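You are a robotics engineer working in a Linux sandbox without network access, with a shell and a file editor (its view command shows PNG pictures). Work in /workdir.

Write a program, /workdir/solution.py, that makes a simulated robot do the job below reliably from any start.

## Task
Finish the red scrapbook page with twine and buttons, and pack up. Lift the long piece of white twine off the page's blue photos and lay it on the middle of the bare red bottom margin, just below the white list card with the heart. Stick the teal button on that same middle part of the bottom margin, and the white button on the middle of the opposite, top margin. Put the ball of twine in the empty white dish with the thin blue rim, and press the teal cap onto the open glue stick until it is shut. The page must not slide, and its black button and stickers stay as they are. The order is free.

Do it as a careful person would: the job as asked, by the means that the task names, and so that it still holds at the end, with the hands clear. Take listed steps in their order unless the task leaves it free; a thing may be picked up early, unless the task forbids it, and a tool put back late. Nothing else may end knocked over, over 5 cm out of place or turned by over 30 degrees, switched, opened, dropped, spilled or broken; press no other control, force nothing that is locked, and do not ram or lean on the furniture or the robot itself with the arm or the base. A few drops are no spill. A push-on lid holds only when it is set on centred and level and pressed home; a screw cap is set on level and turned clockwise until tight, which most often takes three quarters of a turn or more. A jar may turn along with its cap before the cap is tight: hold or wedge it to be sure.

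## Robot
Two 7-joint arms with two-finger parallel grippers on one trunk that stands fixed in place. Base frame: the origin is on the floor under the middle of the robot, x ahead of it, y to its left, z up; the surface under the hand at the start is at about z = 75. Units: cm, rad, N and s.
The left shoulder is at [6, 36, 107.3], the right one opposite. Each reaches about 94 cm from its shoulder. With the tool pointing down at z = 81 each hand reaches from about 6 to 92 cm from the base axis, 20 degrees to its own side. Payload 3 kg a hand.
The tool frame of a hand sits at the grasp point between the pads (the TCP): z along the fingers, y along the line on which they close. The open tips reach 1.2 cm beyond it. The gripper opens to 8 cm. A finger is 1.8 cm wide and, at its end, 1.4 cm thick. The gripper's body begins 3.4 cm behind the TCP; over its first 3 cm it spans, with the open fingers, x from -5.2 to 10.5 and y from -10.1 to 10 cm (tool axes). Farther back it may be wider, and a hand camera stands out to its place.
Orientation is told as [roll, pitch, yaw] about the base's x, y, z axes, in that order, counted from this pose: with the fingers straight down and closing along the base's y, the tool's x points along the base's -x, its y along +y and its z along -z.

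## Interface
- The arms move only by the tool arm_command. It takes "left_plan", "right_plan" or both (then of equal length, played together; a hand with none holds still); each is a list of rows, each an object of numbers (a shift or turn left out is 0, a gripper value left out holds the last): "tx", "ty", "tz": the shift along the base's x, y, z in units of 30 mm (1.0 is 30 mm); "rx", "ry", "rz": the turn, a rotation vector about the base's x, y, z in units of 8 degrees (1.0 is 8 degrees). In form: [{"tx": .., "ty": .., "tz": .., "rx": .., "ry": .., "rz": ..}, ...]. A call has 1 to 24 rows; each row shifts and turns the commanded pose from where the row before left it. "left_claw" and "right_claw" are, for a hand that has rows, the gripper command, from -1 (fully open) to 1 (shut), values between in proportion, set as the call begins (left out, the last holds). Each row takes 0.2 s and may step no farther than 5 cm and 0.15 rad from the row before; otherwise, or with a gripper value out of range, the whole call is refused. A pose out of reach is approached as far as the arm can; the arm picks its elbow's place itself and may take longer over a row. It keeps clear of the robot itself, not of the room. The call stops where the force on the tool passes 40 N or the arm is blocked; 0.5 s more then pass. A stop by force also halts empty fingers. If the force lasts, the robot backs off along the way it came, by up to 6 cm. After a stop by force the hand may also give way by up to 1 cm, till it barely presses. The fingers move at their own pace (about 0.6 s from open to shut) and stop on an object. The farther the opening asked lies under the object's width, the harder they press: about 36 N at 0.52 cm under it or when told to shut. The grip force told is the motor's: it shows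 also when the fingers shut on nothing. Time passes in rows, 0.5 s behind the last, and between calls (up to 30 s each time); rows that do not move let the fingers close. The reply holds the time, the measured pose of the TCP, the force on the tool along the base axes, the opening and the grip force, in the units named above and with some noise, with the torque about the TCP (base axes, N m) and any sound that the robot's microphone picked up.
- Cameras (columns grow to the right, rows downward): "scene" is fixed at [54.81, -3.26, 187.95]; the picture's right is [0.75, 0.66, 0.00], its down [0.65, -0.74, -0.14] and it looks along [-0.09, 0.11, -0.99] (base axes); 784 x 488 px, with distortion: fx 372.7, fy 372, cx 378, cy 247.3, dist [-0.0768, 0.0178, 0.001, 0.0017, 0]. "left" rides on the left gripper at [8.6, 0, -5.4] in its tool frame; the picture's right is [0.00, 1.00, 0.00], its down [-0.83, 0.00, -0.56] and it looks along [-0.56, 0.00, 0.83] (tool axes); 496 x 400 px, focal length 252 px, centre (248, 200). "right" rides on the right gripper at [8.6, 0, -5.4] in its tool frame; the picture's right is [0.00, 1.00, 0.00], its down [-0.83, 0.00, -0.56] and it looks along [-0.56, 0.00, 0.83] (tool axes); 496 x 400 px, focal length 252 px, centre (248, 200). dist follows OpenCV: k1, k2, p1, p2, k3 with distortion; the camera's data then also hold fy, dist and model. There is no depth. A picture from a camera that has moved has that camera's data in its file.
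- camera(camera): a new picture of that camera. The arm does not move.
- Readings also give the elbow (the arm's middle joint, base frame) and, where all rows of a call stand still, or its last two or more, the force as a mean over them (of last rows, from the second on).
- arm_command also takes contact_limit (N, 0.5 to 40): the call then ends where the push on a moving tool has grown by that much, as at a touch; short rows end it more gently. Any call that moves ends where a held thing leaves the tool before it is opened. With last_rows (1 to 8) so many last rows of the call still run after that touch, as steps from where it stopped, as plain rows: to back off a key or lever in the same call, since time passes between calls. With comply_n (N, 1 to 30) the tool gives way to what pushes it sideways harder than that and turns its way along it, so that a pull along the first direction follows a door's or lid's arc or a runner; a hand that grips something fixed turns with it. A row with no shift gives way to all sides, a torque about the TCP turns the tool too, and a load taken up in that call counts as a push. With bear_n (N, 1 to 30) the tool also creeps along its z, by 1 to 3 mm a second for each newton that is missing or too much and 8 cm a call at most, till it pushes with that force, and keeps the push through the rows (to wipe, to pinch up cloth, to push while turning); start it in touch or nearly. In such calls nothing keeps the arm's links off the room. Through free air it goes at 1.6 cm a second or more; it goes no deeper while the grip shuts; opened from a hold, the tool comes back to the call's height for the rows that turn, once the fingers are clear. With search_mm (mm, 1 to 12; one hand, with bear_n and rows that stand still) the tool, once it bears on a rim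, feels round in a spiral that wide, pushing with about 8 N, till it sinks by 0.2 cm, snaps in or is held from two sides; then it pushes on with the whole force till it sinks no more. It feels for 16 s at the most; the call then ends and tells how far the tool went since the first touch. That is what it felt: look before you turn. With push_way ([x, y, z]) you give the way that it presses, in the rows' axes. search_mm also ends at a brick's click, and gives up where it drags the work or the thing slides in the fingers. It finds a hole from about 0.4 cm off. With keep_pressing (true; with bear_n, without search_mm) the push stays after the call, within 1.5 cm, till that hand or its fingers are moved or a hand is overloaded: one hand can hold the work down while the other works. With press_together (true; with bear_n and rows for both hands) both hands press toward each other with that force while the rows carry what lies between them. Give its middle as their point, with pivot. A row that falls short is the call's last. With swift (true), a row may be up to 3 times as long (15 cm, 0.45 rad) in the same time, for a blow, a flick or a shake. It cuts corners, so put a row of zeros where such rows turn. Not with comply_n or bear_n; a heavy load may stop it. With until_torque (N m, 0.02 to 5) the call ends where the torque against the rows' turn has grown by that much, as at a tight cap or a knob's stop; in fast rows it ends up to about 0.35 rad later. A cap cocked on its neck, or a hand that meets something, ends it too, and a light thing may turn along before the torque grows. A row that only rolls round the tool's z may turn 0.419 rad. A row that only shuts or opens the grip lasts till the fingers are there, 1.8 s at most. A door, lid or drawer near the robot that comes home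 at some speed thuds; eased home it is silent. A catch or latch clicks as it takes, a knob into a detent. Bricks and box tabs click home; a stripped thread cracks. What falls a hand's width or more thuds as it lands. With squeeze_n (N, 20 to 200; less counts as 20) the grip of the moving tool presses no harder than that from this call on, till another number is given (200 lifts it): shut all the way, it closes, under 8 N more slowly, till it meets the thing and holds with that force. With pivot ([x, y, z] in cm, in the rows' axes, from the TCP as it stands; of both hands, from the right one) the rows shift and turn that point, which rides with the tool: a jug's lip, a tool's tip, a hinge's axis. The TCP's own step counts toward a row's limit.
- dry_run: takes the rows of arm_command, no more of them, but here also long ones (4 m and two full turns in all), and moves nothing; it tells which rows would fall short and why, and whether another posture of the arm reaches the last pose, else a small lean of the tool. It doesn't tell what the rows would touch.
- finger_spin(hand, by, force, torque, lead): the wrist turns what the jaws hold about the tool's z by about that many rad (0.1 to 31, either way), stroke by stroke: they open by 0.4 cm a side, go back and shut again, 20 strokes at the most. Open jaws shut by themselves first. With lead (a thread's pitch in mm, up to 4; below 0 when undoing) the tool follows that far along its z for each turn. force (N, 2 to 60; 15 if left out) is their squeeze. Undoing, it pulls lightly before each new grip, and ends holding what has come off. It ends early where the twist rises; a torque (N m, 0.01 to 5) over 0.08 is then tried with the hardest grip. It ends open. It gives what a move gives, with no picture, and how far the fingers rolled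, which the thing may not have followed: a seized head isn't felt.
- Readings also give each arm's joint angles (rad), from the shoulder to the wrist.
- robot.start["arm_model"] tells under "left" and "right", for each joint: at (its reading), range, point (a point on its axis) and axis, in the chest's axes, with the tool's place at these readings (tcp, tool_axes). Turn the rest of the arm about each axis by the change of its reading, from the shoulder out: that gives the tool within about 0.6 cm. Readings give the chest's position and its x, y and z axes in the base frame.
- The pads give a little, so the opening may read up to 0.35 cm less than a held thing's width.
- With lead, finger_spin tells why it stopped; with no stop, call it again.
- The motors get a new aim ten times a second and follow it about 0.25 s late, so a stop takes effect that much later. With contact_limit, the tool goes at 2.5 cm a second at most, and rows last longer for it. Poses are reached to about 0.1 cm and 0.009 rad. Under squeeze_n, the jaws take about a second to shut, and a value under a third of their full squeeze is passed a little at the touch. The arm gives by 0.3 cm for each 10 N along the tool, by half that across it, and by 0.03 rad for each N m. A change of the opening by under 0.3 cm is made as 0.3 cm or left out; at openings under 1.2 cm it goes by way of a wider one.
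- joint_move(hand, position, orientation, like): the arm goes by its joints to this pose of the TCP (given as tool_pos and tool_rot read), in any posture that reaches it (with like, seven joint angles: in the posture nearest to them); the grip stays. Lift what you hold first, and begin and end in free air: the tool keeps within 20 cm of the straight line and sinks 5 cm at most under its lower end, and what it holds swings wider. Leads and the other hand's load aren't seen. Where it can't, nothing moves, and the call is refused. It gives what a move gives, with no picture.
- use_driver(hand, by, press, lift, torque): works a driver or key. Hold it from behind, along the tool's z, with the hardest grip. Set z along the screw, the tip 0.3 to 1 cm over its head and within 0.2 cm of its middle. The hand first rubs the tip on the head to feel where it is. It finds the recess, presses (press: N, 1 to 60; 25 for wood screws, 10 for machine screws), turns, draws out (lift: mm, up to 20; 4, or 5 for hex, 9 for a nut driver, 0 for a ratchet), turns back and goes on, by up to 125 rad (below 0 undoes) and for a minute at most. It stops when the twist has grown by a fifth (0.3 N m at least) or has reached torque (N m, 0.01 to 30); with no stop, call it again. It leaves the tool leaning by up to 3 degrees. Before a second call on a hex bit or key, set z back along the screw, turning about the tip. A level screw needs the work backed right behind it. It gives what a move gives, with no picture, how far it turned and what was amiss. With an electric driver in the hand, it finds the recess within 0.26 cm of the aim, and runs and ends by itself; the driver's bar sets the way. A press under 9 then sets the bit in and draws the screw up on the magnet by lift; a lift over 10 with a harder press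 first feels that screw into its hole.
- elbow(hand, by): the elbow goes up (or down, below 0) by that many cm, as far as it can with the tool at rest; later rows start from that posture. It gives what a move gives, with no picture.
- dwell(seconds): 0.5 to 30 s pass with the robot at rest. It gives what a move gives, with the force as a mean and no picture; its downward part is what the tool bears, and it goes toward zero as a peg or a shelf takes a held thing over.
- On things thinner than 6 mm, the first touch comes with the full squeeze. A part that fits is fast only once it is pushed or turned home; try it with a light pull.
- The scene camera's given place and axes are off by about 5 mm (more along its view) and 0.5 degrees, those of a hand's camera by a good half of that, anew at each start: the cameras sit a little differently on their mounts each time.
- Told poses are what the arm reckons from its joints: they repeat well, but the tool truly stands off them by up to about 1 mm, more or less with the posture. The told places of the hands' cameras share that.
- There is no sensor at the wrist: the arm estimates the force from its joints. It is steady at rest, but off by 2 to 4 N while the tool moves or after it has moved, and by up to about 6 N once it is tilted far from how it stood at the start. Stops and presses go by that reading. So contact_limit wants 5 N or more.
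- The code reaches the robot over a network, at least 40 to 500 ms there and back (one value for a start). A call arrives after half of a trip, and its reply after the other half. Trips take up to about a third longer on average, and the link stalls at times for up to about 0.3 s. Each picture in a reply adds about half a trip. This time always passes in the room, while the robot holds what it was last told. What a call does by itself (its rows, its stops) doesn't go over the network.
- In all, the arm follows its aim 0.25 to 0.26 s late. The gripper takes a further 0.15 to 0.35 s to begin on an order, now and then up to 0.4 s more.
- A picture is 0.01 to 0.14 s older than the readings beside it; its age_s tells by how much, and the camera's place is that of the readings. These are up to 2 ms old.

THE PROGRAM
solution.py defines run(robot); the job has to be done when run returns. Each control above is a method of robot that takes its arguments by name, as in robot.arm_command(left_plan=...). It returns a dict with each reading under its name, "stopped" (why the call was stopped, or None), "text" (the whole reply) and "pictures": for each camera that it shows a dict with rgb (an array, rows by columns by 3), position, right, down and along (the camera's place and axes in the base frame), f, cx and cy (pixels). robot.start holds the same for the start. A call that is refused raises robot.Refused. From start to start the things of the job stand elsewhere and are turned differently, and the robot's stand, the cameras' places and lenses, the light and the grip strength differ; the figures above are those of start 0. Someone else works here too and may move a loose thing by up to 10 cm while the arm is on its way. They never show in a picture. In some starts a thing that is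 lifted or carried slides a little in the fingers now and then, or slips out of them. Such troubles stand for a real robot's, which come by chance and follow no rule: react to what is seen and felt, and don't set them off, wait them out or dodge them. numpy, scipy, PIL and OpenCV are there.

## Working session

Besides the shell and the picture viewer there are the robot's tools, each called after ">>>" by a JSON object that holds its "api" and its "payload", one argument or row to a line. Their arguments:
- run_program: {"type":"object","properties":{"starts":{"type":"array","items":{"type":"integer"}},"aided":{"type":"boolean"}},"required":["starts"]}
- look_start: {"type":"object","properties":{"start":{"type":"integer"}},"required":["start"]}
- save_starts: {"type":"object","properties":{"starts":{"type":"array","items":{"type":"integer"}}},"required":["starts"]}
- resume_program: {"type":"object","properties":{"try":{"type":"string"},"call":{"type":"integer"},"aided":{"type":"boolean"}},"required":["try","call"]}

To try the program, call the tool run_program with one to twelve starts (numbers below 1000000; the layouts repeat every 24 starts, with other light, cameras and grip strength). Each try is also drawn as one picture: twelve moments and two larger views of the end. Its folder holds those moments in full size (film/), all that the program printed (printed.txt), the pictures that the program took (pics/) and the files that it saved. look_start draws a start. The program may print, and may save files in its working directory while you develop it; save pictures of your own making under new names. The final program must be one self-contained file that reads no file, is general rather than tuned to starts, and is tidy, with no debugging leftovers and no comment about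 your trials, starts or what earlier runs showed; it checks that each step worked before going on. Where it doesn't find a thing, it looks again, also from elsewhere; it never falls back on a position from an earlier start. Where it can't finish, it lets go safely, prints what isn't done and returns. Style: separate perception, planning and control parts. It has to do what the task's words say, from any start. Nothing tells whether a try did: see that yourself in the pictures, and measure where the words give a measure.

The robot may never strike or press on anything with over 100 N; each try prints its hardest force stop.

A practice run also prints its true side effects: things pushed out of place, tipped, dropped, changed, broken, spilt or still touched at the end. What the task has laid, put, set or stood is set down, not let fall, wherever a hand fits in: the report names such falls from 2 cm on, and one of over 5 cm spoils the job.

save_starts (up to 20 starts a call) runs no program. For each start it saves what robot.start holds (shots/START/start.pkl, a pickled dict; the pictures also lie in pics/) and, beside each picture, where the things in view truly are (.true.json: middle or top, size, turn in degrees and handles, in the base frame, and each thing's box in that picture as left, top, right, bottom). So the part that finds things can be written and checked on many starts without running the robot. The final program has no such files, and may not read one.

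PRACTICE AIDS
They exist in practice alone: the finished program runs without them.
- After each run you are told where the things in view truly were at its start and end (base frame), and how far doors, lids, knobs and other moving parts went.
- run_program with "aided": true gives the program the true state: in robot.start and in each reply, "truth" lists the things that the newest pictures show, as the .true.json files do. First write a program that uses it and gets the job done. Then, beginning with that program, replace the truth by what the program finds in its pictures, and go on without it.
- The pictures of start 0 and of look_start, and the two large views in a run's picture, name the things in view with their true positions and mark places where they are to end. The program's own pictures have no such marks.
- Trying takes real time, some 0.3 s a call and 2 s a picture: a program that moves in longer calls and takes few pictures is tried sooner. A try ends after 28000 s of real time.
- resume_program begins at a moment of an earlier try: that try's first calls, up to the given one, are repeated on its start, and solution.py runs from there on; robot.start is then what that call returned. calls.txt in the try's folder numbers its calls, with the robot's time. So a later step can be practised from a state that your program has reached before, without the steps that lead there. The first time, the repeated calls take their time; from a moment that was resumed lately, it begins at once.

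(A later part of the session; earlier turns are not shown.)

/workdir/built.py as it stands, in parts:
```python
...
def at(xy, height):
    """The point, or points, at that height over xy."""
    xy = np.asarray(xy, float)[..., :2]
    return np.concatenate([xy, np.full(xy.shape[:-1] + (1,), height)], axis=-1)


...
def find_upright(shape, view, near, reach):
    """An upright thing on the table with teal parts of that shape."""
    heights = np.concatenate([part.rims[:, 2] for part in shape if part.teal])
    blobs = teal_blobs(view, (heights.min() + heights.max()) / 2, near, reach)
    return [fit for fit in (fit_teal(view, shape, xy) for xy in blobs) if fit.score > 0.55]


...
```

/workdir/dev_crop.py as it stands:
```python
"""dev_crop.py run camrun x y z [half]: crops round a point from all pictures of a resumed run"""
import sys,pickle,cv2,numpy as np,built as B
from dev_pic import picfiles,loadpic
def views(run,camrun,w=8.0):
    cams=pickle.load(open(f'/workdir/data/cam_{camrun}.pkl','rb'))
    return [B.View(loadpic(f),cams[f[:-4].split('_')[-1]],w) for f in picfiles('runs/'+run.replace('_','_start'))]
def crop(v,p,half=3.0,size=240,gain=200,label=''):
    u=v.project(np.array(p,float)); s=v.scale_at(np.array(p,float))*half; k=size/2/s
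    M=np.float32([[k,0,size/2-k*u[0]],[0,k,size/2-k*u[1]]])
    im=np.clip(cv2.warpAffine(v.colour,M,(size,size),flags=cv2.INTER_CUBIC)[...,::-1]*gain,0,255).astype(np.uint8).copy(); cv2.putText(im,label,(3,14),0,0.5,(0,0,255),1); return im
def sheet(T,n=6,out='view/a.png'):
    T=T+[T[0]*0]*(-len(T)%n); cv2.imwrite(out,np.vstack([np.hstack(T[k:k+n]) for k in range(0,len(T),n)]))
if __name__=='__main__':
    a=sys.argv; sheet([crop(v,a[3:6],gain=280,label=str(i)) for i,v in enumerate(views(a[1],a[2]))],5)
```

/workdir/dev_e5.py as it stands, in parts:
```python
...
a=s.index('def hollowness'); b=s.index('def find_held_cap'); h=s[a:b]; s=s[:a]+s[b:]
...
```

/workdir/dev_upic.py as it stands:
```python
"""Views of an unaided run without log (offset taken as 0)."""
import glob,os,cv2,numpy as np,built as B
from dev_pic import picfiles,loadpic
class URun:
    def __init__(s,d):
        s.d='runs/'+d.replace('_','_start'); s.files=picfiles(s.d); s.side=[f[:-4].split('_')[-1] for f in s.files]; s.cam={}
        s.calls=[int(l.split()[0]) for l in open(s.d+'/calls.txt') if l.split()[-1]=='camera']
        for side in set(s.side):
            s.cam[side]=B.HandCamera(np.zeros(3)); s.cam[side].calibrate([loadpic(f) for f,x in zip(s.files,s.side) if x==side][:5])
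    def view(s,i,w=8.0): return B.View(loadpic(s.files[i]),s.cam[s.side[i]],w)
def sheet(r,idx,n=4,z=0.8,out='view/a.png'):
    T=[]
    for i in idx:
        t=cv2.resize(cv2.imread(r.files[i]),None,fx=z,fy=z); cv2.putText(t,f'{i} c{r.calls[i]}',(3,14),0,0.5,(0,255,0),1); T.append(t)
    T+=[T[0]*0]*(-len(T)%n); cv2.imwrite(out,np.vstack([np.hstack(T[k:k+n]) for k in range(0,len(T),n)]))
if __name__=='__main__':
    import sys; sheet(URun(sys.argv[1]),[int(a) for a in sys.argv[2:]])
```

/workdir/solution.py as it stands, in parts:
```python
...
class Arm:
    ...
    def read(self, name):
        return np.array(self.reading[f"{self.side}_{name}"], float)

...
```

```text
truly, at the start (base frame, cm): long piece of twine middle [67.8, -3.0, 75.5]; page bottom margin top [56.8, 5.5, 75.0], turned -95.0 degrees; self-adhesive button middle [43.5, -2.6, 75.3], turned 71.0 degrees; page top margin top [82.5, -0.4, 75.0], turned -95.0 degrees; self-adhesive button middle [37.4, 10.0, 75.3], turned -67.0 degrees; ball of twine middle [28.4, 7.0, 78.3], turned 124.0 degrees; bead dish middle [38.3, 43.9, 76.2], turned 21.0 degrees; glue stick middle [34.3, -16.7, 79.1], turned 174.0 degrees; self-adhesive button middle [67.0, -28.5, 75.3], turned -90.0 degrees; film strip paper middle [59.3, 34.0, 75.0], its own corners [[56.6, 34.8, 75.0], [57.7, 31.6, 75.0], [62.0, 33.1, 75.0], [61.0, 36.4, 75.0]], 100% lying open; brown tape roll middle [68.7, 28.6, 75.3], turned -90.0 degrees; self-adhesive button middle [62.1, 7.5, 75.4], turned -70.0 degrees; self-adhesive button middle [67.5, -33.5, 75.3], turned -65.0 degrees; short piece of twine middle [64.1, 8.7, 75.3]; paper camera middle [59.3, 36.2, 75.2], its own corners [[57.5, 38.4, 75.2], [56.4, 35.8, 75.2], [61.1,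 34.0, 75.2], [62.2, 36.5, 75.3]], 100% lying open; paper film frame middle [63.2, 35.6, 75.3], its own corners [[61.7, 36.2, 75.2], [62.1, 34.4, 75.2], [64.6, 35.1, 75.3], [64.2, 36.9, 75.3]], 100% lying open
truly, at the end (base frame, cm): long piece of twine middle [56.6, 6.0, 75.1]; page bottom margin top [56.8, 5.5, 75.0], turned -95.0 degrees; self-adhesive button middle [82.5, -0.6, 75.3], turned -126.0 degrees; page top margin top [82.5, -0.3, 75.0], turned -95.0 degrees; self-adhesive button middle [56.7, 2.3, 75.3], turned -131.0 degrees; ball of twine middle [38.4, 44.0, 79.1], turned -170.0 degrees; bead dish middle [38.3, 43.9, 76.2], turned 21.0 degrees; glue stick middle [34.4, -16.7, 79.1], turned 174.0 degrees; paper word strip middle [56.0, 41.4, 75.1], its own corners [[55.8, 42.8, 75.1], [55.7, 40.0, 75.1], [56.2, 39.9, 75.1], [56.3, 42.8, 75.1]], 100% lying open; paper label middle [56.9, 40.8, 75.2], its own corners [[56.9, 42.2, 75.2], [56.4, 39.5, 75.2], [56.9, 39.3, 75.2], [57.4, 42.1, 75.2]], 100% lying open; card strip middle [58.0, -56.5, 75.0], turned -93.0 degrees; black paper offcut middle [56.6, 38.6, 75.0], its own corners [[52.5, 39.3, 75.0], [55.8, 35.1, 75.0], [60.4, 37.5, 75.0], [57.6, 42.7, 75.0]], 100% lying open; small paper flag middle [57.4, 39.3, 75.2], its own corners [[57.0, 39.1, 75.2], [57.0, 38.9, 75.2], [57.8, 38.6, 75.2], [57.7, 40.7, 75.2]], 100% lying open; starry paper card middle [58.8, 42.6, 75.1], its own corners [[56.7, 46.1, 75.1], [56.2, 38.6, 75.1], [61.0, 39.1, 75.2], [61.2, 46.6, 75.2]], 100% lying open; white tape roll middle [59.4, 41.8, 75.7], turned -90.0 degrees; paper ticket middle [59.5, 41.9, 75.2], its own corners [[57.6, 42.7, 75.2], [59.5, 39.7, 75.2], [61.4, 41.0, 75.3], [59.4, 44.0, 75.2]], 100%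 lying open
All done.

start 184: the program ran to its end; ended at 631 s after 286 calls; force stops 0; side effects: none; picture: runs/052_start184/film.png
truly, at the start (base frame, cm): long piece of twine middle [67.8, 2.0, 75.5]; page bottom margin top [56.8, 10.5, 75.0], turned -95.0 degrees; self-adhesive button middle [44.8, 1.4, 75.3], turned -49.0 degrees; page top margin top [82.5, 4.6, 75.0], turned -95.0 degrees; self-adhesive button middle [34.3, 12.1, 75.3], turned 120.0 degrees; ball of twine middle [38.1, 31.6, 78.3], turned 63.0 degrees; bead dish middle [29.5, 48.0, 76.2], turned 144.0 degrees; glue stick middle [32.7, -18.3, 79.1], turned 30.0 degrees; glue stick cap middle [42.0, -19.0, 76.7], turned -90.0 degrees; self-adhesive button middle [67.0, -23.5, 75.3], turned -90.0 degrees; self-adhesive button middle [67.5, -28.5, 75.3], turned -65.0 degrees; ticket booth sticker middle [68.3, -3.1, 75.6], turned -90.0 degrees; card middle [76.0, -28.0, 75.0], turned -86.0 degrees; film strip paper middle [59.3, 39.0, 75.0], its own corners [[56.6, 39.8, 75.0], [57.7, 36.6, 75.0], [62.0, 38.1, 75.0], [61.0, 41.4, 75.0]], 100% lying open; scrapbook page middle [69.6, 8.0, 75.2], turned -95.0 degrees; paper camera middle [59.3, 41.2, 75.2], its own corners [[57.5, 43.4, 75.2], [56.4, 40.8, 75.2], [61.1, 39.0, 75.2], [62.2, 41.5, 75.3]], 100% lying open
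truly, at the end (base frame, cm): long piece of twine middle [56.6, 11.0, 75.2]; page bottom margin top [56.9, 10.6, 75.0], turned -95.0 degrees; self-adhesive button middle [82.6, 4.6, 75.3], turned 157.0 degrees; page top margin top [82.6, 4.7, 75.0], turned -95.0 degrees; self-adhesive button middle [58.0, 8.9, 75.3], turned 43.0 degrees; ball of twine middle [29.5, 48.1, 79.1], turned 98.0 degrees; bead dish middle [29.5, 48.0, 76.2], turned 144.0 degrees; glue stick middle [32.8, -18.3, 79.1], turned 30.0 degrees; paper label middle [56.9, 45.8, 75.2], its own corners [[56.9, 47.2, 75.2], [56.4, 44.5, 75.2], [56.9, 44.3, 75.2], [57.4, 47.1, 75.2]], 100% lying open; black paper offcut middle [56.6, 43.6, 75.0], its own corners [[52.5, 44.3, 75.0], [55.8, 40.1, 75.0], [60.4, 42.5, 75.0], [57.6, 47.7, 75.0]], 100% lying open; card strip middle [58.0, -51.5, 75.0], turned -93.0 degrees; white tape roll middle [59.4, 46.8, 75.7], turned -90.0 degrees; starry paper card middle [58.8, 47.6, 75.1], its own corners [[56.7, 51.1, 75.1], [56.2, 43.6, 75.1], [61.0, 44.1, 75.2], [61.2, 51.6, 75.2]], 100% lying open; seat ticket middle [59.2, 46.1, 75.2], its own corners [[58.0, 48.3, 75.2], [58.5, 43.6, 75.2], [60.2, 43.9, 75.2], [60.1, 48.6, 75.2]], 100% lying open; paper ticket middle [59.5, 46.9, 75.2], its own corners [[57.6, 47.7, 75.2], [59.5, 44.7, 75.2], [61.4, 46.0, 75.3], [59.4, 49.0, 75.2]], 100% lying open; paper camera middle [59.3, 41.2, 75.2], its own corners [[57.5, 43.4, 75.2], [56.4, 40.8, 75.2], [61.1, 39.0, 75.2], [62.2, 41.5, 75.3]], 100% lying open
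truly, parts that move: punch lever turns from -14 (shut) to 0 (open) degrees: -14 at the start, -14 to -14 on the way, -14 at the end; punch ram slides from -1 (shut) to 14 (open) mm: 12.2 at the start, 12.2 to 12.2 on the way, 12.2 at the end
To stick on the teal button: the right hand was stopped in row 8 (right hand): the held thing left the tool; the commanded pose is now the measured one.
To stick on the white button: the left hand was stopped in row 7 (left hand): the held thing left the tool; the commanded pose is now the measured one.
To stick on the white button: the left hand was stopped in row 9 (left hand): the held thing left the tool; the commanded pose is now the measured one.
All done.

start 185: the program ran to its end; ended at 561 s after 226 calls; force stops 0; side effects: none; picture: runs/052_start185/film.png
truly, at the start (base frame, cm): long piece of twine middle [67.8, 2.0, 75.5]; page bottom margin top [56.8, 10.5, 75.0], turned -95.0 degrees; self-adhesive button middle [43.8, -8.4, 75.3], turned 58.0 degrees; page top margin top [82.5, 4.6, 75.0], turned -95.0 degrees; self-adhesive button middle [33.0, 11.7, 75.3], turned -47.0 degrees; ball of twine middle [40.7, 16.1, 78.3], turned -116.0 degrees; bead dish middle [34.6, 57.1, 76.2], turned 115.0 degrees; glue stick middle [35.1, -17.1, 79.1], turned 58.0 degrees; film strip paper middle [59.3, 39.0, 75.0], its own corners [[56.6, 39.8, 75.0], [57.7, 36.6, 75.0], [62.0, 38.1, 75.0], [61.0, 41.4, 75.0]], 100% lying open; paper camera middle [59.3, 41.2, 75.2], its own corners [[57.5, 43.4, 75.2], [56.4, 40.8, 75.2], [61.1, 39.0, 75.2], [62.2, 41.5, 75.3]], 100% lying open; paper pennant middle [59.6, 41.7, 75.2], its own corners [[58.3, 41.7, 75.2], [58.3, 41.5, 75.2], [61.3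, 40.5, 75.3], [60.4, 43.1, 75.2]], 100% lying open; self-adhesive button middle [62.1, 12.5, 75.4], turned -70.0 degrees; brown tape roll middle [68.7, 33.6, 75.3], turned -90.0 degrees; paper film frame middle [63.2, 40.6, 75.3], its own corners [[61.7, 41.2, 75.2], [62.1, 39.4, 75.2], [64.6, 40.1, 75.3], [64.2, 41.9, 75.3]], 100% lying open; self-adhesive button middle [67.5, -28.5, 75.3], turned -65.0 degrees; self-adhesive button middle [67.0, -23.5, 75.3], turned -90.0 degrees
truly, at the end (base frame, cm): long piece of twine middle [56.7, 10.6, 75.1]; page bottom margin top [56.7, 10.5, 75.0], turned -95.0 degrees; self-adhesive button middle [82.5, 4.3, 75.3], turned -155.0 degrees; page top margin top [82.4, 4.7, 75.0], turned -95.0 degrees; self-adhesive button middle [57.0, 7.2, 75.3], turned -112.0 degrees; ball of twine middle [34.7, 56.9, 79.1], turned -39.0 degrees; bead dish middle [34.6, 57.1, 76.2], turned 115.0 degrees; glue stick middle [35.1, -17.1, 79.1], turned 57.0 degrees; paper label middle [56.9, 45.8, 75.2], its own corners [[56.9, 47.2, 75.2], [56.4, 44.5, 75.2], [56.9, 44.3, 75.2], [57.4, 47.1, 75.2]], 100% lying open; black paper offcut middle [56.6, 43.6, 75.0], its own corners [[52.5, 44.3, 75.0], [55.8, 40.1, 75.0], [60.4, 42.5, 75.0], [57.6, 47.7, 75.0]], 100% lying open; card strip middle [58.0, -51.5, 75.0], turned -93.0 degrees; small paper flag middle [57.4, 44.3, 75.2], its own corners [[57.0, 44.1, 75.2], [57.0, 43.9, 75.2], [57.8, 43.6, 75.2], [57.7, 45.7, 75.2]], 100% lying open; white tape roll middle [59.4, 46.8, 75.7], turned -90.0 degrees; starry paper card middle [58.8, 47.6, 75.1], its own corners [[56.7, 51.1, 75.1], [56.2, 43.6, 75.1], [61.0, 44.1, 75.2], [61.2, 51.6, 75.2]], 100% lying open; seat ticket middle [59.2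, 46.1, 75.2], its own corners [[58.0, 48.3, 75.2], [58.5, 43.6, 75.2], [60.2, 43.9, 75.2], [60.1, 48.6, 75.2]], 100% lying open; paper ticket middle [59.5, 46.9, 75.2], its own corners [[57.6, 47.7, 75.2], [59.5, 44.7, 75.2], [61.4, 46.0, 75.3], [59.4, 49.0, 75.2]], 100% lying open
truly, parts that move: right wall lamp head turns from -35 (shut) to 35 (open) degrees: 0 at the start, 0 to 0 on the way, 0 at the end; press crank turns from 0 (shut) to 360 (open) degrees: 0 at the start, 0 to 0 on the way, 0 at the end; punch lever turns from -14 (shut) to 0 (open) degrees: -14 at the start, -14 to -14 on the way, -14 at the end; punch ram slides from -1 (shut) to 14 (open) mm: 12.2 at the start, 12.2 to 12.2 on the way, 12.2 at the end
To put the ball in the dish: the left hand was stopped in row 16 (left hand): the held thing left the tool; the commanded pose is now the measured one.
All done.

start 186: the program ran to its end; ended at 392 s after 183 calls; force stops 0; side effects: none; picture: runs/052_start186/film.png
truly, at the start (base frame, cm): long piece of twine middle [67.8, -3.0, 75.5]; page bottom margin top [56.8, 5.5, 75.0], turned -95.0 degrees; self-adhesive button middle [47.4, -0.6, 75.3], turned -63.0 degrees; page top margin top [82.5, -0.4, 75.0], turned -95.0 degrees; self-adhesive button middle [45.0, 12.4, 75.3], turned -132.0 degrees; ball of twine middle [27.8, 4.4, 78.3], turned -72.0 degrees; bead dish middle [42.7, 49.3, 76.2], turned -97.0 degrees; glue stick middle [25.9, -19.6, 79.1], turned 60.0 degrees; film strip paper middle [59.3, 34.0, 75.0], its own corners [[56.6, 34.8, 75.0], [57.7, 31.6, 75.0], [62.0, 33.1, 75.0], [61.0, 36.4, 75.0]], 100% lying open; paper camera middle [59.3, 36.2, 75.2], its own corners [[57.5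, 38.4, 75.2], [56.4, 35.8, 75.2], [61.1, 34.0, 75.2], [62.2, 36.5, 75.3]], 100% lying open; paper clock face middle [59.5, 36.6, 75.1], its own corners [[58.1, 38.0, 75.1], [58.1, 35.1, 75.1], [61.0, 35.2, 75.2], [61.0, 38.1, 75.2]], 100% lying open; paper pennant middle [59.6, 36.7, 75.2], its own corners [[58.3, 36.7, 75.2], [58.3, 36.5, 75.2], [61.3, 35.5, 75.3], [60.4, 38.1, 75.2]], 100% lying open; paper film frame middle [63.2, 35.6, 75.3], its own corners [[61.7, 36.2, 75.2], [62.1, 34.4, 75.2], [64.6, 35.1, 75.3], [64.2, 36.9, 75.3]], 100% lying open; black paper offcut middle [56.6, 38.6, 75.0], its own corners [[52.5, 39.3, 75.0], [55.8, 35.1, 75.0], [60.4, 37.5, 75.0], [57.6, 42.7, 75.0]], 100% lying open; small paper flag middle [57.4, 39.3, 75.2], its own corners [[57.0, 39.1, 75.2], [57.0, 38.9, 75.2], [57.8, 38.6, 75.2], [57.7, 40.7, 75.2]], 100% lying open; round paper tag middle [62.7, 37.9, 75.3], its own corners [[60.7, 39.8, 75.2], [60.7, 35.8, 75.3], [64.7, 36.0, 75.4], [64.7, 40.1, 75.3]], 100% lying open
truly, at the end (base frame, cm): long piece of twine middle [56.0, 6.2, 75.1]; page bottom margin top [56.8, 5.5, 75.0], turned -95.0 degrees; self-adhesive button middle [82.4, -0.7, 75.3], turned 104.0 degrees; page top margin top [82.5, -0.4, 75.0], turned -95.0 degrees; self-adhesive button middle [57.3, 4.6, 75.3], turned 167.0 degrees; ball of twine middle [42.7, 49.3, 79.1], turned 3.0 degrees; bead dish middle [42.7, 49.3, 76.2], turned -97.0 degrees; glue stick middle [25.9, -19.5, 79.1], turned 60.0 degrees; paper word strip middle [56.0, 41.4, 75.1], its own corners [[55.8, 42.8, 75.1], [55.7, 40.0, 75.1], [56.2, 39.9, 75.1], [56.3, 42.8, 75.1]], 100% lying open; paper label middle [56.9, 40.8, 75.2], its own corners [[56.9, 42.2, 75.2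], [56.4, 39.5, 75.2], [56.9, 39.3, 75.2], [57.4, 42.1, 75.2]], 100% lying open; card strip middle [58.0, -56.5, 75.0], turned -93.0 degrees; black paper offcut middle [56.6, 38.6, 75.0], its own corners [[52.5, 39.3, 75.0], [55.8, 35.1, 75.0], [60.4, 37.5, 75.0], [57.6, 42.7, 75.0]], 100% lying open; starry paper card middle [58.8, 42.6, 75.1], its own corners [[56.7, 46.1, 75.1], [56.2, 38.6, 75.1], [61.0, 39.1, 75.2], [61.2, 46.6, 75.2]], 100% lying open; small paper flag middle [57.4, 39.3, 75.2], its own corners [[57.0, 39.1, 75.2], [57.0, 38.9, 75.2], [57.8, 38.6, 75.2], [57.7, 40.7, 75.2]], 100% lying open; white tape roll middle [59.4, 41.8, 75.7], turned -90.0 degrees; paper ticket middle [59.5, 41.9, 75.2], its own corners [[57.6, 42.7, 75.2], [59.5, 39.7, 75.2], [61.4, 41.0, 75.3], [59.4, 44.0, 75.2]], 100% lying open
truly, parts that move: press crank turns from 0 (shut) to 360 (open) degrees: 0 at the start, 0 to 0 on the way, 0 at the end
All done.

start 187: the program ran to its end; ended at 509 s after 222 calls; force stops 0; side effects: none; picture: runs/052_start187/film.png
truly, at the start (base frame, cm): long piece of twine middle [67.8, 1.9, 75.5]; page bottom margin top [56.8, 10.4, 75.0], turned -95.0 degrees; self-adhesive button middle [47.2, -12.0, 75.3], turned -96.0 degrees; page top margin top [82.5, 4.6, 75.0], turned -95.0 degrees; self-adhesive button middle [25.1, 2.0, 75.3], turned 104.0 degrees; ball of twine middle [40.1, 20.6, 78.3], turned 162.0 degrees; bead dish middle [35.0, 57.7, 76.2], turned -43.0 degrees; glue stick middle [33.1, -12.7, 79.1], turned 38.0 degrees; film strip paper middle [59.3, 38.9, 75.0], its own corners [[56.6, 39.8, 75.0], [57.7, 36.6, 75.0], [62.0, 38.1, 75.0], [61.0, 41.3, 75.0]], 100% lying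 open; paper camera middle [59.3, 41.2, 75.2], its own corners [[57.5, 43.4, 75.2], [56.4, 40.8, 75.2], [61.1, 38.9, 75.2], [62.2, 41.5, 75.3]], 100% lying open; glue stick cap middle [42.0, -19.0, 76.7], turned -90.0 degrees; black paper offcut middle [56.6, 43.6, 75.0], its own corners [[52.5, 44.2, 75.0], [55.8, 40.1, 75.0], [60.4, 42.5, 75.0], [57.6, 47.7, 75.0]], 100% lying open; paper pennant middle [59.6, 41.7, 75.2], its own corners [[58.3, 41.7, 75.2], [58.3, 41.5, 75.2], [61.4, 40.5, 75.3], [60.4, 43.1, 75.2]], 100% lying open; paper label middle [56.9, 45.8, 75.2], its own corners [[56.9, 47.2, 75.2], [56.4, 44.5, 75.2], [56.9, 44.3, 75.2], [57.4, 47.1, 75.2]], 100% lying open; paper film frame middle [63.2, 40.6, 75.3], its own corners [[61.7, 41.1, 75.2], [62.1, 39.4, 75.2], [64.6, 40.1, 75.3], [64.2, 41.9, 75.3]], 100% lying open; round paper tag middle [62.7, 42.9, 75.3], its own corners [[60.8, 44.8, 75.2], [60.8, 40.8, 75.3], [64.7, 41.0, 75.4], [64.7, 45.1, 75.3]], 100% lying open
truly, at the end (base frame, cm): long piece of twine middle [56.8, 11.3, 75.1]; page bottom margin top [57.0, 10.5, 75.0], turned -95.0 degrees; self-adhesive button middle [82.7, 4.7, 75.3], turned 48.0 degrees; page top margin top [82.7, 4.6, 75.0], turned -95.0 degrees; self-adhesive button middle [57.4, 8.3, 75.3], turned 158.0 degrees; ball of twine middle [35.0, 57.6, 79.1], turned -137.0 degrees; bead dish middle [35.0, 57.7, 76.2], turned -43.0 degrees; glue stick middle [33.2, -12.7, 79.1], turned 37.0 degrees; paper label middle [56.9, 45.8, 75.2], its own corners [[56.9, 47.2, 75.2], [56.4, 44.5, 75.2], [56.9, 44.3, 75.2], [57.4, 47.1, 75.2]], 100% lying open; black paper offcut middle [56.6, 43.6, 75.0], its own corners [[52.5, 44.2, 75.0], [55.8, 40.1, 75.0], [60.4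, 42.5, 75.0], [57.6, 47.7, 75.0]], 100% lying open; card strip middle [58.0, -51.5, 75.0], turned -93.0 degrees; white tape roll middle [59.5, 46.8, 75.7], turned -90.0 degrees; starry paper card middle [58.8, 47.6, 75.1], its own corners [[56.7, 51.1, 75.1], [56.3, 43.6, 75.1], [61.0, 44.1, 75.2], [61.2, 51.6, 75.2]], 100% lying open; seat ticket middle [59.2, 46.1, 75.2], its own corners [[58.0, 48.3, 75.2], [58.6, 43.6, 75.2], [60.2, 43.9, 75.2], [60.1, 48.6, 75.2]], 100% lying open; paper ticket middle [59.5, 46.9, 75.2], its own corners [[57.6, 47.7, 75.2], [59.6, 44.7, 75.2], [61.4, 46.0, 75.3], [59.4, 49.0, 75.2]], 100% lying open; paper camera middle [59.3, 41.2, 75.2], its own corners [[57.5, 43.4, 75.2], [56.4, 40.8, 75.2], [61.1, 38.9, 75.2], [62.2, 41.5, 75.3]], 100% lying open
truly, parts that move: punch lever turns from -14 (shut) to 0 (open) degrees: -14 at the start, -14 to -14 on the way, -14 at the end; press crank turns from 0 (shut) to 360 (open) degrees: 0 at the start, 0 to 0 on the way, 0 at the end; punch ram slides from -1 (shut) to 14 (open) mm: 12.2 at the start, 12.2 to 12.2 on the way, 12.2 at the end
To stick on the teal button: the left hand was stopped in row 6 (left hand): the held thing left the tool; the commanded pose is now the measured one.
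All done.
```

```bash
cd /workdir && cat dev_teal.py; ls runs/052_start180/film; python dev_teal.py $(for s in $(seq 176 187); do echo 052_$s; done)
```

```text
"""Crops of the teal button in the last picture that shows it close by."""
import sys
from dev_upic import *
T=[]
for name in sys.argv[1:]:
    r=URun(name)
    for i in range(len(r.files)-1,10,-1):
        v=r.view(i,4.0)
        if v.tcp[2]>84: continue
        s=B.find('teal button',v,v.tcp[:2],3.0,B.PAGE_TOP)
        if s: break
    else: print(name,'none'); continue
    ch=B.Chart(v,s[0].xy,(3.3,4.2),75.3,31,B.heading(np.radians([-5,85])))
    im=np.clip(ch.colour[...,::-1]*190,0,255).astype(np.uint8).copy(); cv2.putText(im,name,(3,14),0,0.5,(0,255,0),1); T.append(im)
n=6; T+=[T[0]*0]*(-len(T)%n); cv2.imwrite('view/a.png',np.vstack([np.hstack(T[k:k+n]) for k in range(0,len(T),n)]))
00_0s.png
01_19s.png
02_43s.png
03_89s.png
04_114s.png
05_146s.png
06_171s.png
07_218s.png
08_259s.png
09_305s.png
10_387s.png
11_449s.png
```

View /workdir/view/a.png

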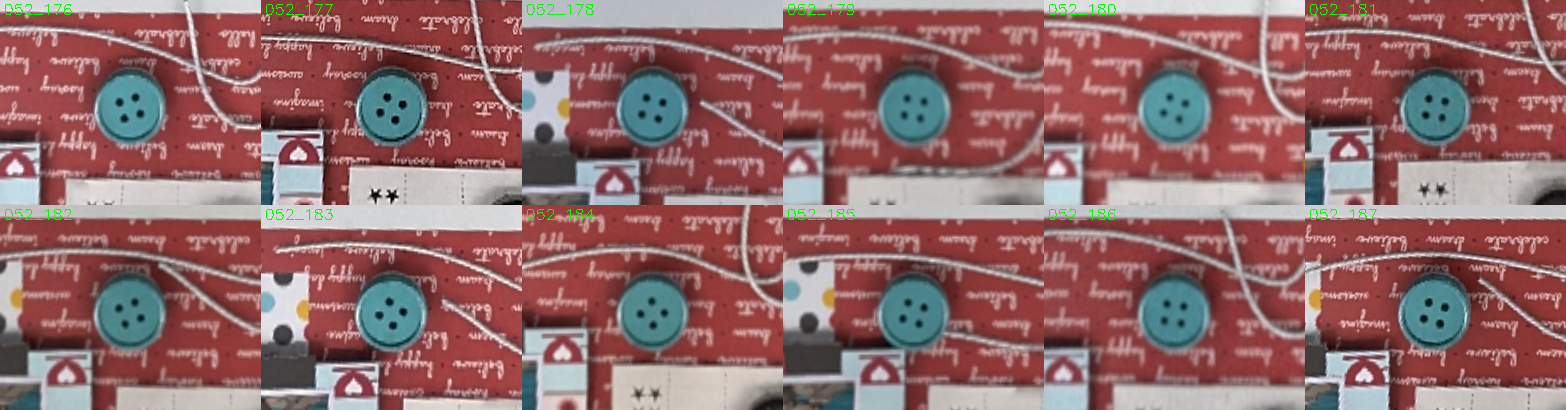

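```bash
cd /workdir && cat > dev_ends.py <<'EOF'
"""Last look at the stick and last look at the margin, for unaided runs."""
import sys
from dev_upic import *
from dev_crop import crop
T=[];U=[]
for name in sys.argv[1:]:
    r=URun(name); n=len(r.files)
    for i in range(n-1,10,-1):
        v=r.view(i)
        s=[x for x in B.find_upright(B.SHUT_STICK_SHAPE,v,v.origin[:2],12) if x.score>0.75]
        if s and v.origin[2]>96: break
    T.append(crop(v,B.at(s[0].xy,81),5,200,190,name[4:]+' %.2f'%s[0].score))
    im=cv2.resize(cv2.imread(r.files[-1]),None,fx=0.8,fy=0.8); cv2.putText(im,name,(3,14),0,0.5,(0,255,0),1); U.append(im)
def grid(T,n): T=T+[T[0]*0]*(-len(T)%n); return np.vstack([np.hstack(T[k:k+n]) for k in range(0,len(T),n)])
cv2.imwrite('view/a.png',grid(T,6)); cv2.imwrite('view/b.png',grid(U,4))
EOF
python dev_ends.py $(for s in $(seq 176 187); do echo 052_$s; done)
```

```text
(no output)
```

View /workdir/view/a.png

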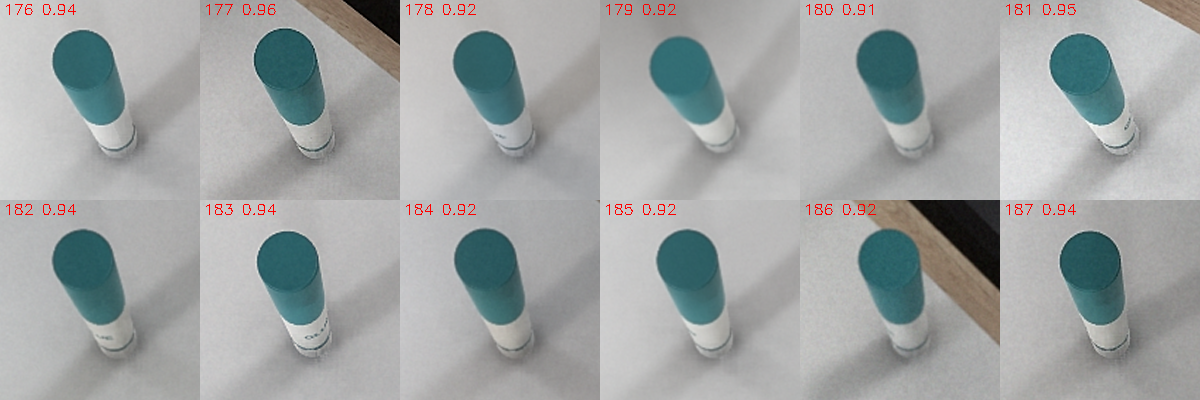

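View /workdir/view/b.png

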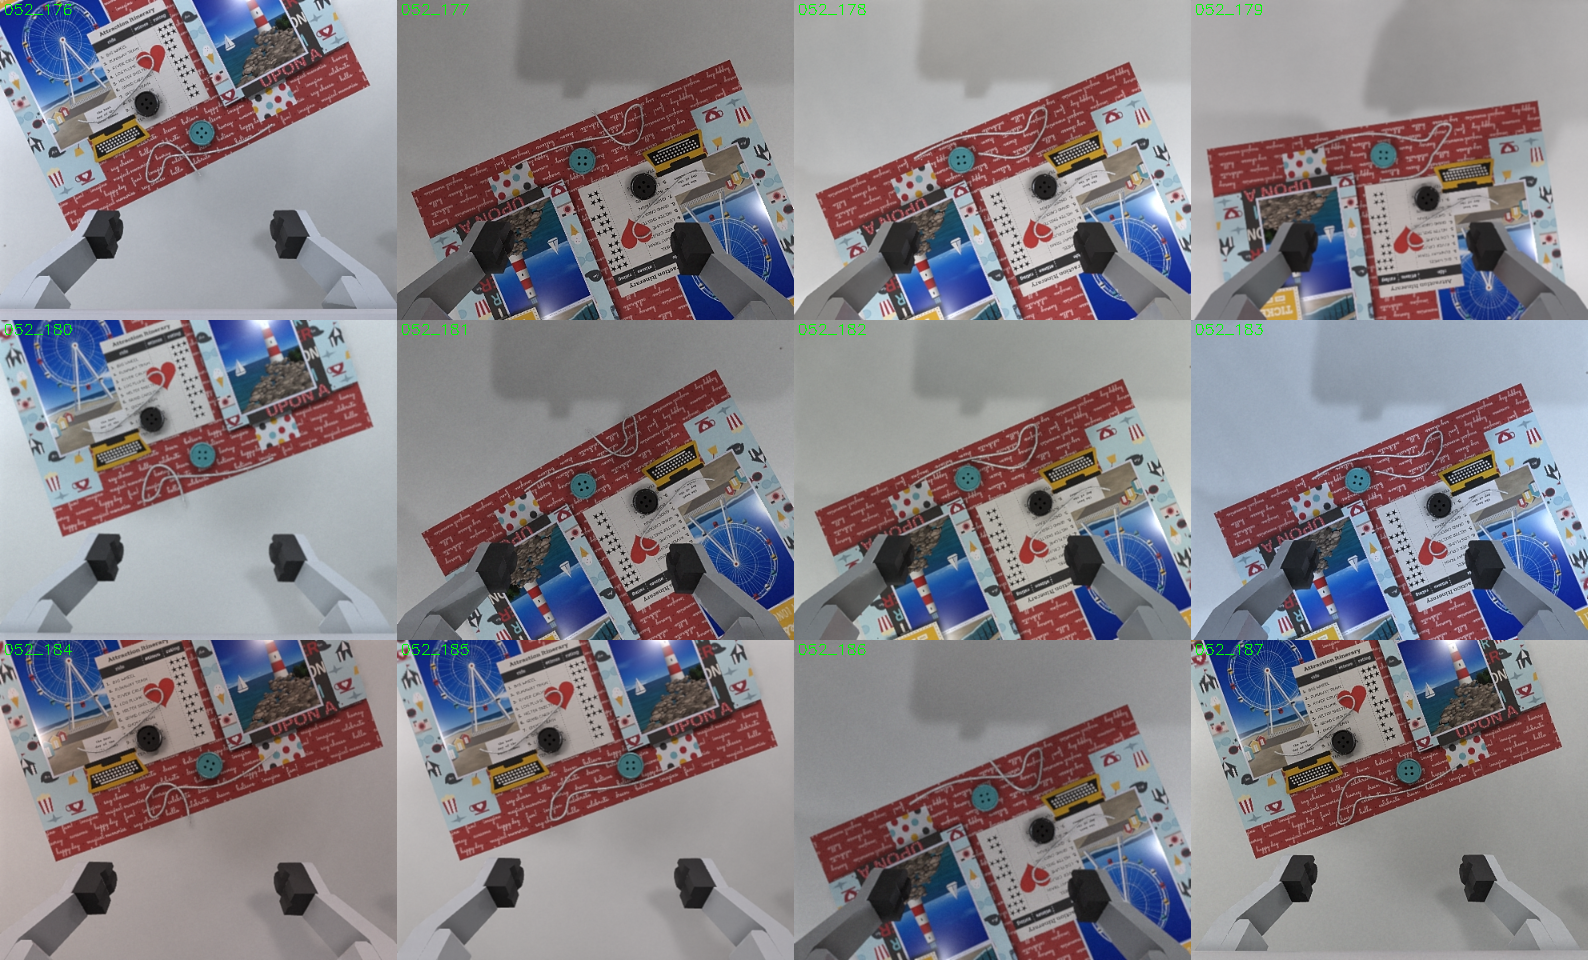

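```bash
cd /workdir && python - <<'EOF'
import ast,re,collections
src=open('solution.py').read(); t=ast.parse(src)
uses=collections.Counter(re.findall(r'[A-Za-z_]\w*',src))
for n in ast.walk(t):
    if isinstance(n,(ast.FunctionDef,ast.ClassDef)) and uses[n.name]<2: print('unused def',n.name)
    if isinstance(n,ast.Name) and isinstance(n.ctx,ast.Store) and uses[n.id]<2: print('unused name',n.id,n.lineno)
    if isinstance(n,ast.alias) and uses[(n.asname or n.name).split('.')[-1]]<2: print('unused import',n.name)
    if isinstance(n,ast.FunctionDef):
        body=collections.Counter(x.id for x in ast.walk(n) if isinstance(x,ast.Name) and isinstance(x.ctx,ast.Load))
        for a in n.args.args:
            if a.arg not in body and a.arg!='self': print('unused arg',n.name,a.arg)
        for x in ast.walk(n):
            if isinstance(x,ast.Name) and isinstance(x.ctx,ast.Store) and x.id not in body and x.id!='_': print('unused local',n.name,x.id)
print(re.findall(r'open\(|truth|pickle|imwrite|print\(.*',src))
EOF
grep -n -i "trial\|earlier run\|start [0-9]\|debug\|todo" solution.py; cat src/2_page.py
```

```text
['print(f"To {aim}: {trouble}.")', 'print(f"In getting clear: {trouble}.")', 'print("Not done: " + "; ".join(undone) + "." if undone else "All done.")']
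# ======================================================================================
# Perception: the page and the twine
# ======================================================================================

class Page:
    """Where the page lies. Its own axes point to its top and to its left."""

    def __init__(self, middle, angle):
        self.middle, self.angle = np.asarray(middle, float), wrapped(angle)
        self.axes = heading(angle + np.array([0, np.pi / 2]))

    def place(self, local):
        return self.middle + np.asarray(local) @ self.axes

    def local(self, xy):
        return (np.asarray(xy)[..., :2] - self.middle) @ self.axes.T

    def outside(self, patch, xy):
        """How far places lie outside a patch; below 0 inside it."""
        beyond = np.abs(self.local(xy) - patch.middle) - patch.half
        return np.linalg.norm(np.maximum(beyond, 0), axis=-1) + np.minimum(beyond.max(axis=-1), 0)

    def covers(self, xy):
        return np.abs(self.local(xy)).max(axis=-1) < PAGE_HALF

    def level(self, xy, grown=0.0):
        """The height of the topmost paper at these places, were each layer so much wider all round."""
        return np.max([np.where(self.outside(patch, xy) < grown, top, TABLE) for patch, top in LAYERS],
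                      axis=0)


def find_page(view):
    """The middle of the largest red area, and the page if that area is all of it."""
    chart = Chart(view, view.origin[:2], 45, TABLE, 8)
    red = ((chart.blur(redness(chart.colour), 0.1) > 0.2) * chart.seen).astype(np.uint8)
    red = cv2.morphologyEx(red, cv2.MORPH_CLOSE, np.ones((5, 5)))
    _, labels, stats, _ = cv2.connectedComponentsWithStats(red)
    if len(stats) < 2 or stats[1:, cv2.CC_STAT_AREA].max() < 40 * chart.scale ** 2:
        return None, None
    cells = np.argwhere(labels == 1 + stats[1:, cv2.CC_STAT_AREA].argmax())
    middle, size, degrees = cv2.minAreaRect(cells.astype(np.float32))
    middle = chart.place(middle)
    if np.abs(np.array(size) / chart.scale - 2 * PAGE_HALF).max() > 0.9:
        return middle, None
    pale = (saturation(chart.colour) < 0.15) * chart.colour.min(axis=-1) * chart.seen
    ways = [Page(middle, np.radians(degrees) + quarter * np.pi / 2) for quarter in range(4)]
    return middle, max(ways, key=lambda page: pale[page.outside(LIST_CARD, chart.places) < 0].mean())


def paleness(chart):
    """High on white, low on all that is dark or coloured."""
    return np.minimum(chart.colour.min(axis=-1), 1.5)


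def ridges(chart, image, count=16):
    """For so many directions, how far a line as thin as twine stands out of the image."""
    reach = int(0.5 * chart.scale)
    places = np.moveaxis(np.mgrid[-reach:reach + 1, -reach:reach + 1], 0, -1) / chart.scale
    layers = []
    for along in heading(np.arange(count) * np.pi / count):
        across = np.array([-along[1], along[0]])
        stroke = np.exp(-0.5 * ((places @ along / 0.2) ** 2 + (places @ across / 0.04) ** 2))
        smooth = cv2.filter2D(image, -1, (stroke / stroke.sum()).astype(np.float32))
        sides = np.maximum(chart.shifted(smooth, 0.27 * across), chart.shifted(smooth, -0.27 * across))
        layers.append((smooth - sides) * chart.seen)
    return np.array(layers)


def follow_ridge(chart, evidence, known, angles):
    """Extends the line `known` (cells) from its last cell, setting out at one of the angles.

    It goes on for as long as that pays, up to the twine's length. Gives the line and the gain.
    """
    width = 150
    turns = np.array([0, -0.07, 0.07, -0.16, 0.16, -0.27, 0.27, -0.4, 0.4])
    paths, angles, gains = np.array([known] * len(angles)), np.array(angles), np.zeros(len(angles))
    best, best_gain = known, 0.0
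    for _ in range(len(known), int((TWINE_LENGTH + 1.0) / TRACE_STEP)):
        parent = np.repeat(np.arange(len(paths)), len(turns))
        turn = np.tile(turns, len(paths))
        angles = angles[parent] + turn
        tips = paths[parent, -1] + TRACE_STEP * chart.scale * heading(angles)
        rows, columns = np.clip(np.round(tips), 0, np.array(evidence.shape[1:]) - 1).astype(int).T
        layer = np.round(angles / np.pi * len(evidence)).astype(int) % len(evidence)
        value = np.where(distance(np.c_[rows, columns], tips) < 1, evidence[layer, rows, columns], -1)
        if paths.shape[1] > 5:
            retraced = distance(paths[parent, :-5], tips[:, None]).min(axis=1) < 0.22 * chart.scale
            value = np.where(retraced, np.minimum(value, 0), value)
        gains = gains[parent] + value - 0.25 - 2.0 * turn ** 2
        order = np.argsort(-gains)
        _, first = np.unique(np.c_[rows // 2, columns // 2, layer][order], axis=0, return_index=True)
        keep = order[np.sort(first)[:width]]
        paths = np.concatenate([paths[parent[keep]], tips[keep, None]], axis=1)
        angles, gains = angles[keep], gains[keep]
        if gains[0] > best_gain:
            best, best_gain = paths[0], gains[0]
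        elif gains[0] < best_gain - 4:
            break
    return best, best_gain


def trace_twine(chart, evidence, allowed):
    """The best line of at most the twine's length that starts in the allowed cells, or None."""
    strength = chart.blur(evidence.max(axis=0), 0.05) * allowed
    best, best_gain = None, 0.0
    for cell, _ in chart.peaks(strength, 0.4, apart=2.0, most=8):
        angle = evidence[(slice(None), *cell)].argmax() * np.pi / len(evidence)
        line, ahead = follow_ridge(chart, evidence, np.array([cell], float), [angle])
        line, behind = follow_ridge(chart, evidence, line[::-1], [angle + np.pi])
        if ahead + behind > best_gain:
            best, best_gain = line, ahead + behind
    if best_gain < 15:
        return None
    for _ in range(4):      # past a hairpin bend at either end, the line may go on in any direction
        longer, gain = follow_ridge(chart, evidence, best[::-1], np.arange(16) * np.pi / 8)
        best = longer if gain > 5 else best[::-1]
    return chart.place(best)


def find_twine_on_photos(view, page):
    """The twine's line where it lies on the photos, whose straight borders are left out."""
    chart = Chart(view, page.place(PHOTOS.middle), PHOTOS.half + 4, TABLE + 0.5, 20, page.axes)
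    pale = paleness(chart)
    straight = np.maximum(*(cv2.morphologyEx(cv2.dilate(pale, np.ones((3, 3))), cv2.MORPH_OPEN,
                                             np.ones(shape)) for shape in ((1, 91), (201, 1))))
    layers = ridges(chart, pale - np.minimum(pale, straight))
    blue = chart.ring_mean(chart.colour[..., 2] > 2 * chart.colour[..., 0], 0.3, 0.6) > 0.7
    allowed = blue & (page.outside(PHOTOS, chart.places) < 0)
    if not allowed.any():
        return None
    contrast = max(np.percentile(layers.max(axis=0)[allowed], 99), 0.15)
    white = np.percentile(pale[allowed], 99)
    too_dark = ramp(pale, 0.65 * white, 0.35 * white)
    return trace_twine(chart, np.clip(layers / (0.7 * contrast), 0, 1) - 2 * too_dark, allowed)


def page_chart(view, page, patch):
    """A patch of the page with all that is near it."""
    return Chart(view, page.place(patch.middle), np.maximum(patch.half + 5, (9, 13)), TABLE + 0.2, 20,
                 page.axes)


def drift(chart, before):
    """How far the print in a chart lies from that in an earlier one, along the chart's axes.

    Gives None if the two do not match.
    """
    reach = int(1.5 * chart.scale)
    new, old = ((c.blur(c.light, 0.08) - c.blur(c.light, 0.5)) * cv2.erode(c.seen, np.ones((21, 21)))
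                for c in (chart, before))
    match = cv2.matchTemplate(new, old[reach:-reach, reach:-reach], cv2.TM_CCORR_NORMED)
    match = cv2.resize(match, None, fx=5, fy=5, interpolation=cv2.INTER_CUBIC)
    peak = np.array(np.unravel_index(match.argmax(), match.shape))
    return ((peak - 2) / 5 - reach) / chart.scale if match.max() > 0.4 else None


def find_laid_twine(chart, before):
    """The twine's line in a chart, told from the print by a chart of the same place without it."""
    offset = drift(chart, before)
    if offset is None:
        return None
    pale, old = paleness(chart), chart.shifted(paleness(before), -offset)
    seen = chart.seen * (chart.shifted(before.seen, -offset) > 0.99)
    relit = np.uint8(np.clip(128 + 100 * np.log((pale + 0.05) / (old + 0.05)) * seen, 0, 255))
    old = old * np.exp(chart.blur(cv2.medianBlur(relit, 31).astype(np.float32) - 128, 0.3) / 100)
    change = (pale - old) * seen
    white = np.percentile(old[seen > 0], 90)
    room = chart.blur(np.maximum(white - old, 0), 0.05)
    lighter = ridges(chart, change) / (0.45 * room + 0.03 * white)
    rough, printed = (np.abs(image - chart.blur(image, 0.15)) for image in (change, old))
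    roughened = chart.blur(rough, 0.07) / (0.02 * white + 0.6 * chart.blur(printed, 0.15))
    on_white = ramp(room, 0.3 * white, 0.15 * white)
    evidence = np.clip(lighter, 0, 1) * (1 - on_white) + np.clip(roughened - 0.4, 0, 0.8) * on_white
    missing = ramp(change / (room + 0.01), 0.3, 0.1) * (1 - on_white) * seen
    inner = cv2.erode(seen, np.ones((13, 13)), borderValue=0)
    return trace_twine(chart, (evidence - 1.5 * missing) * inner, 1 - on_white)
```

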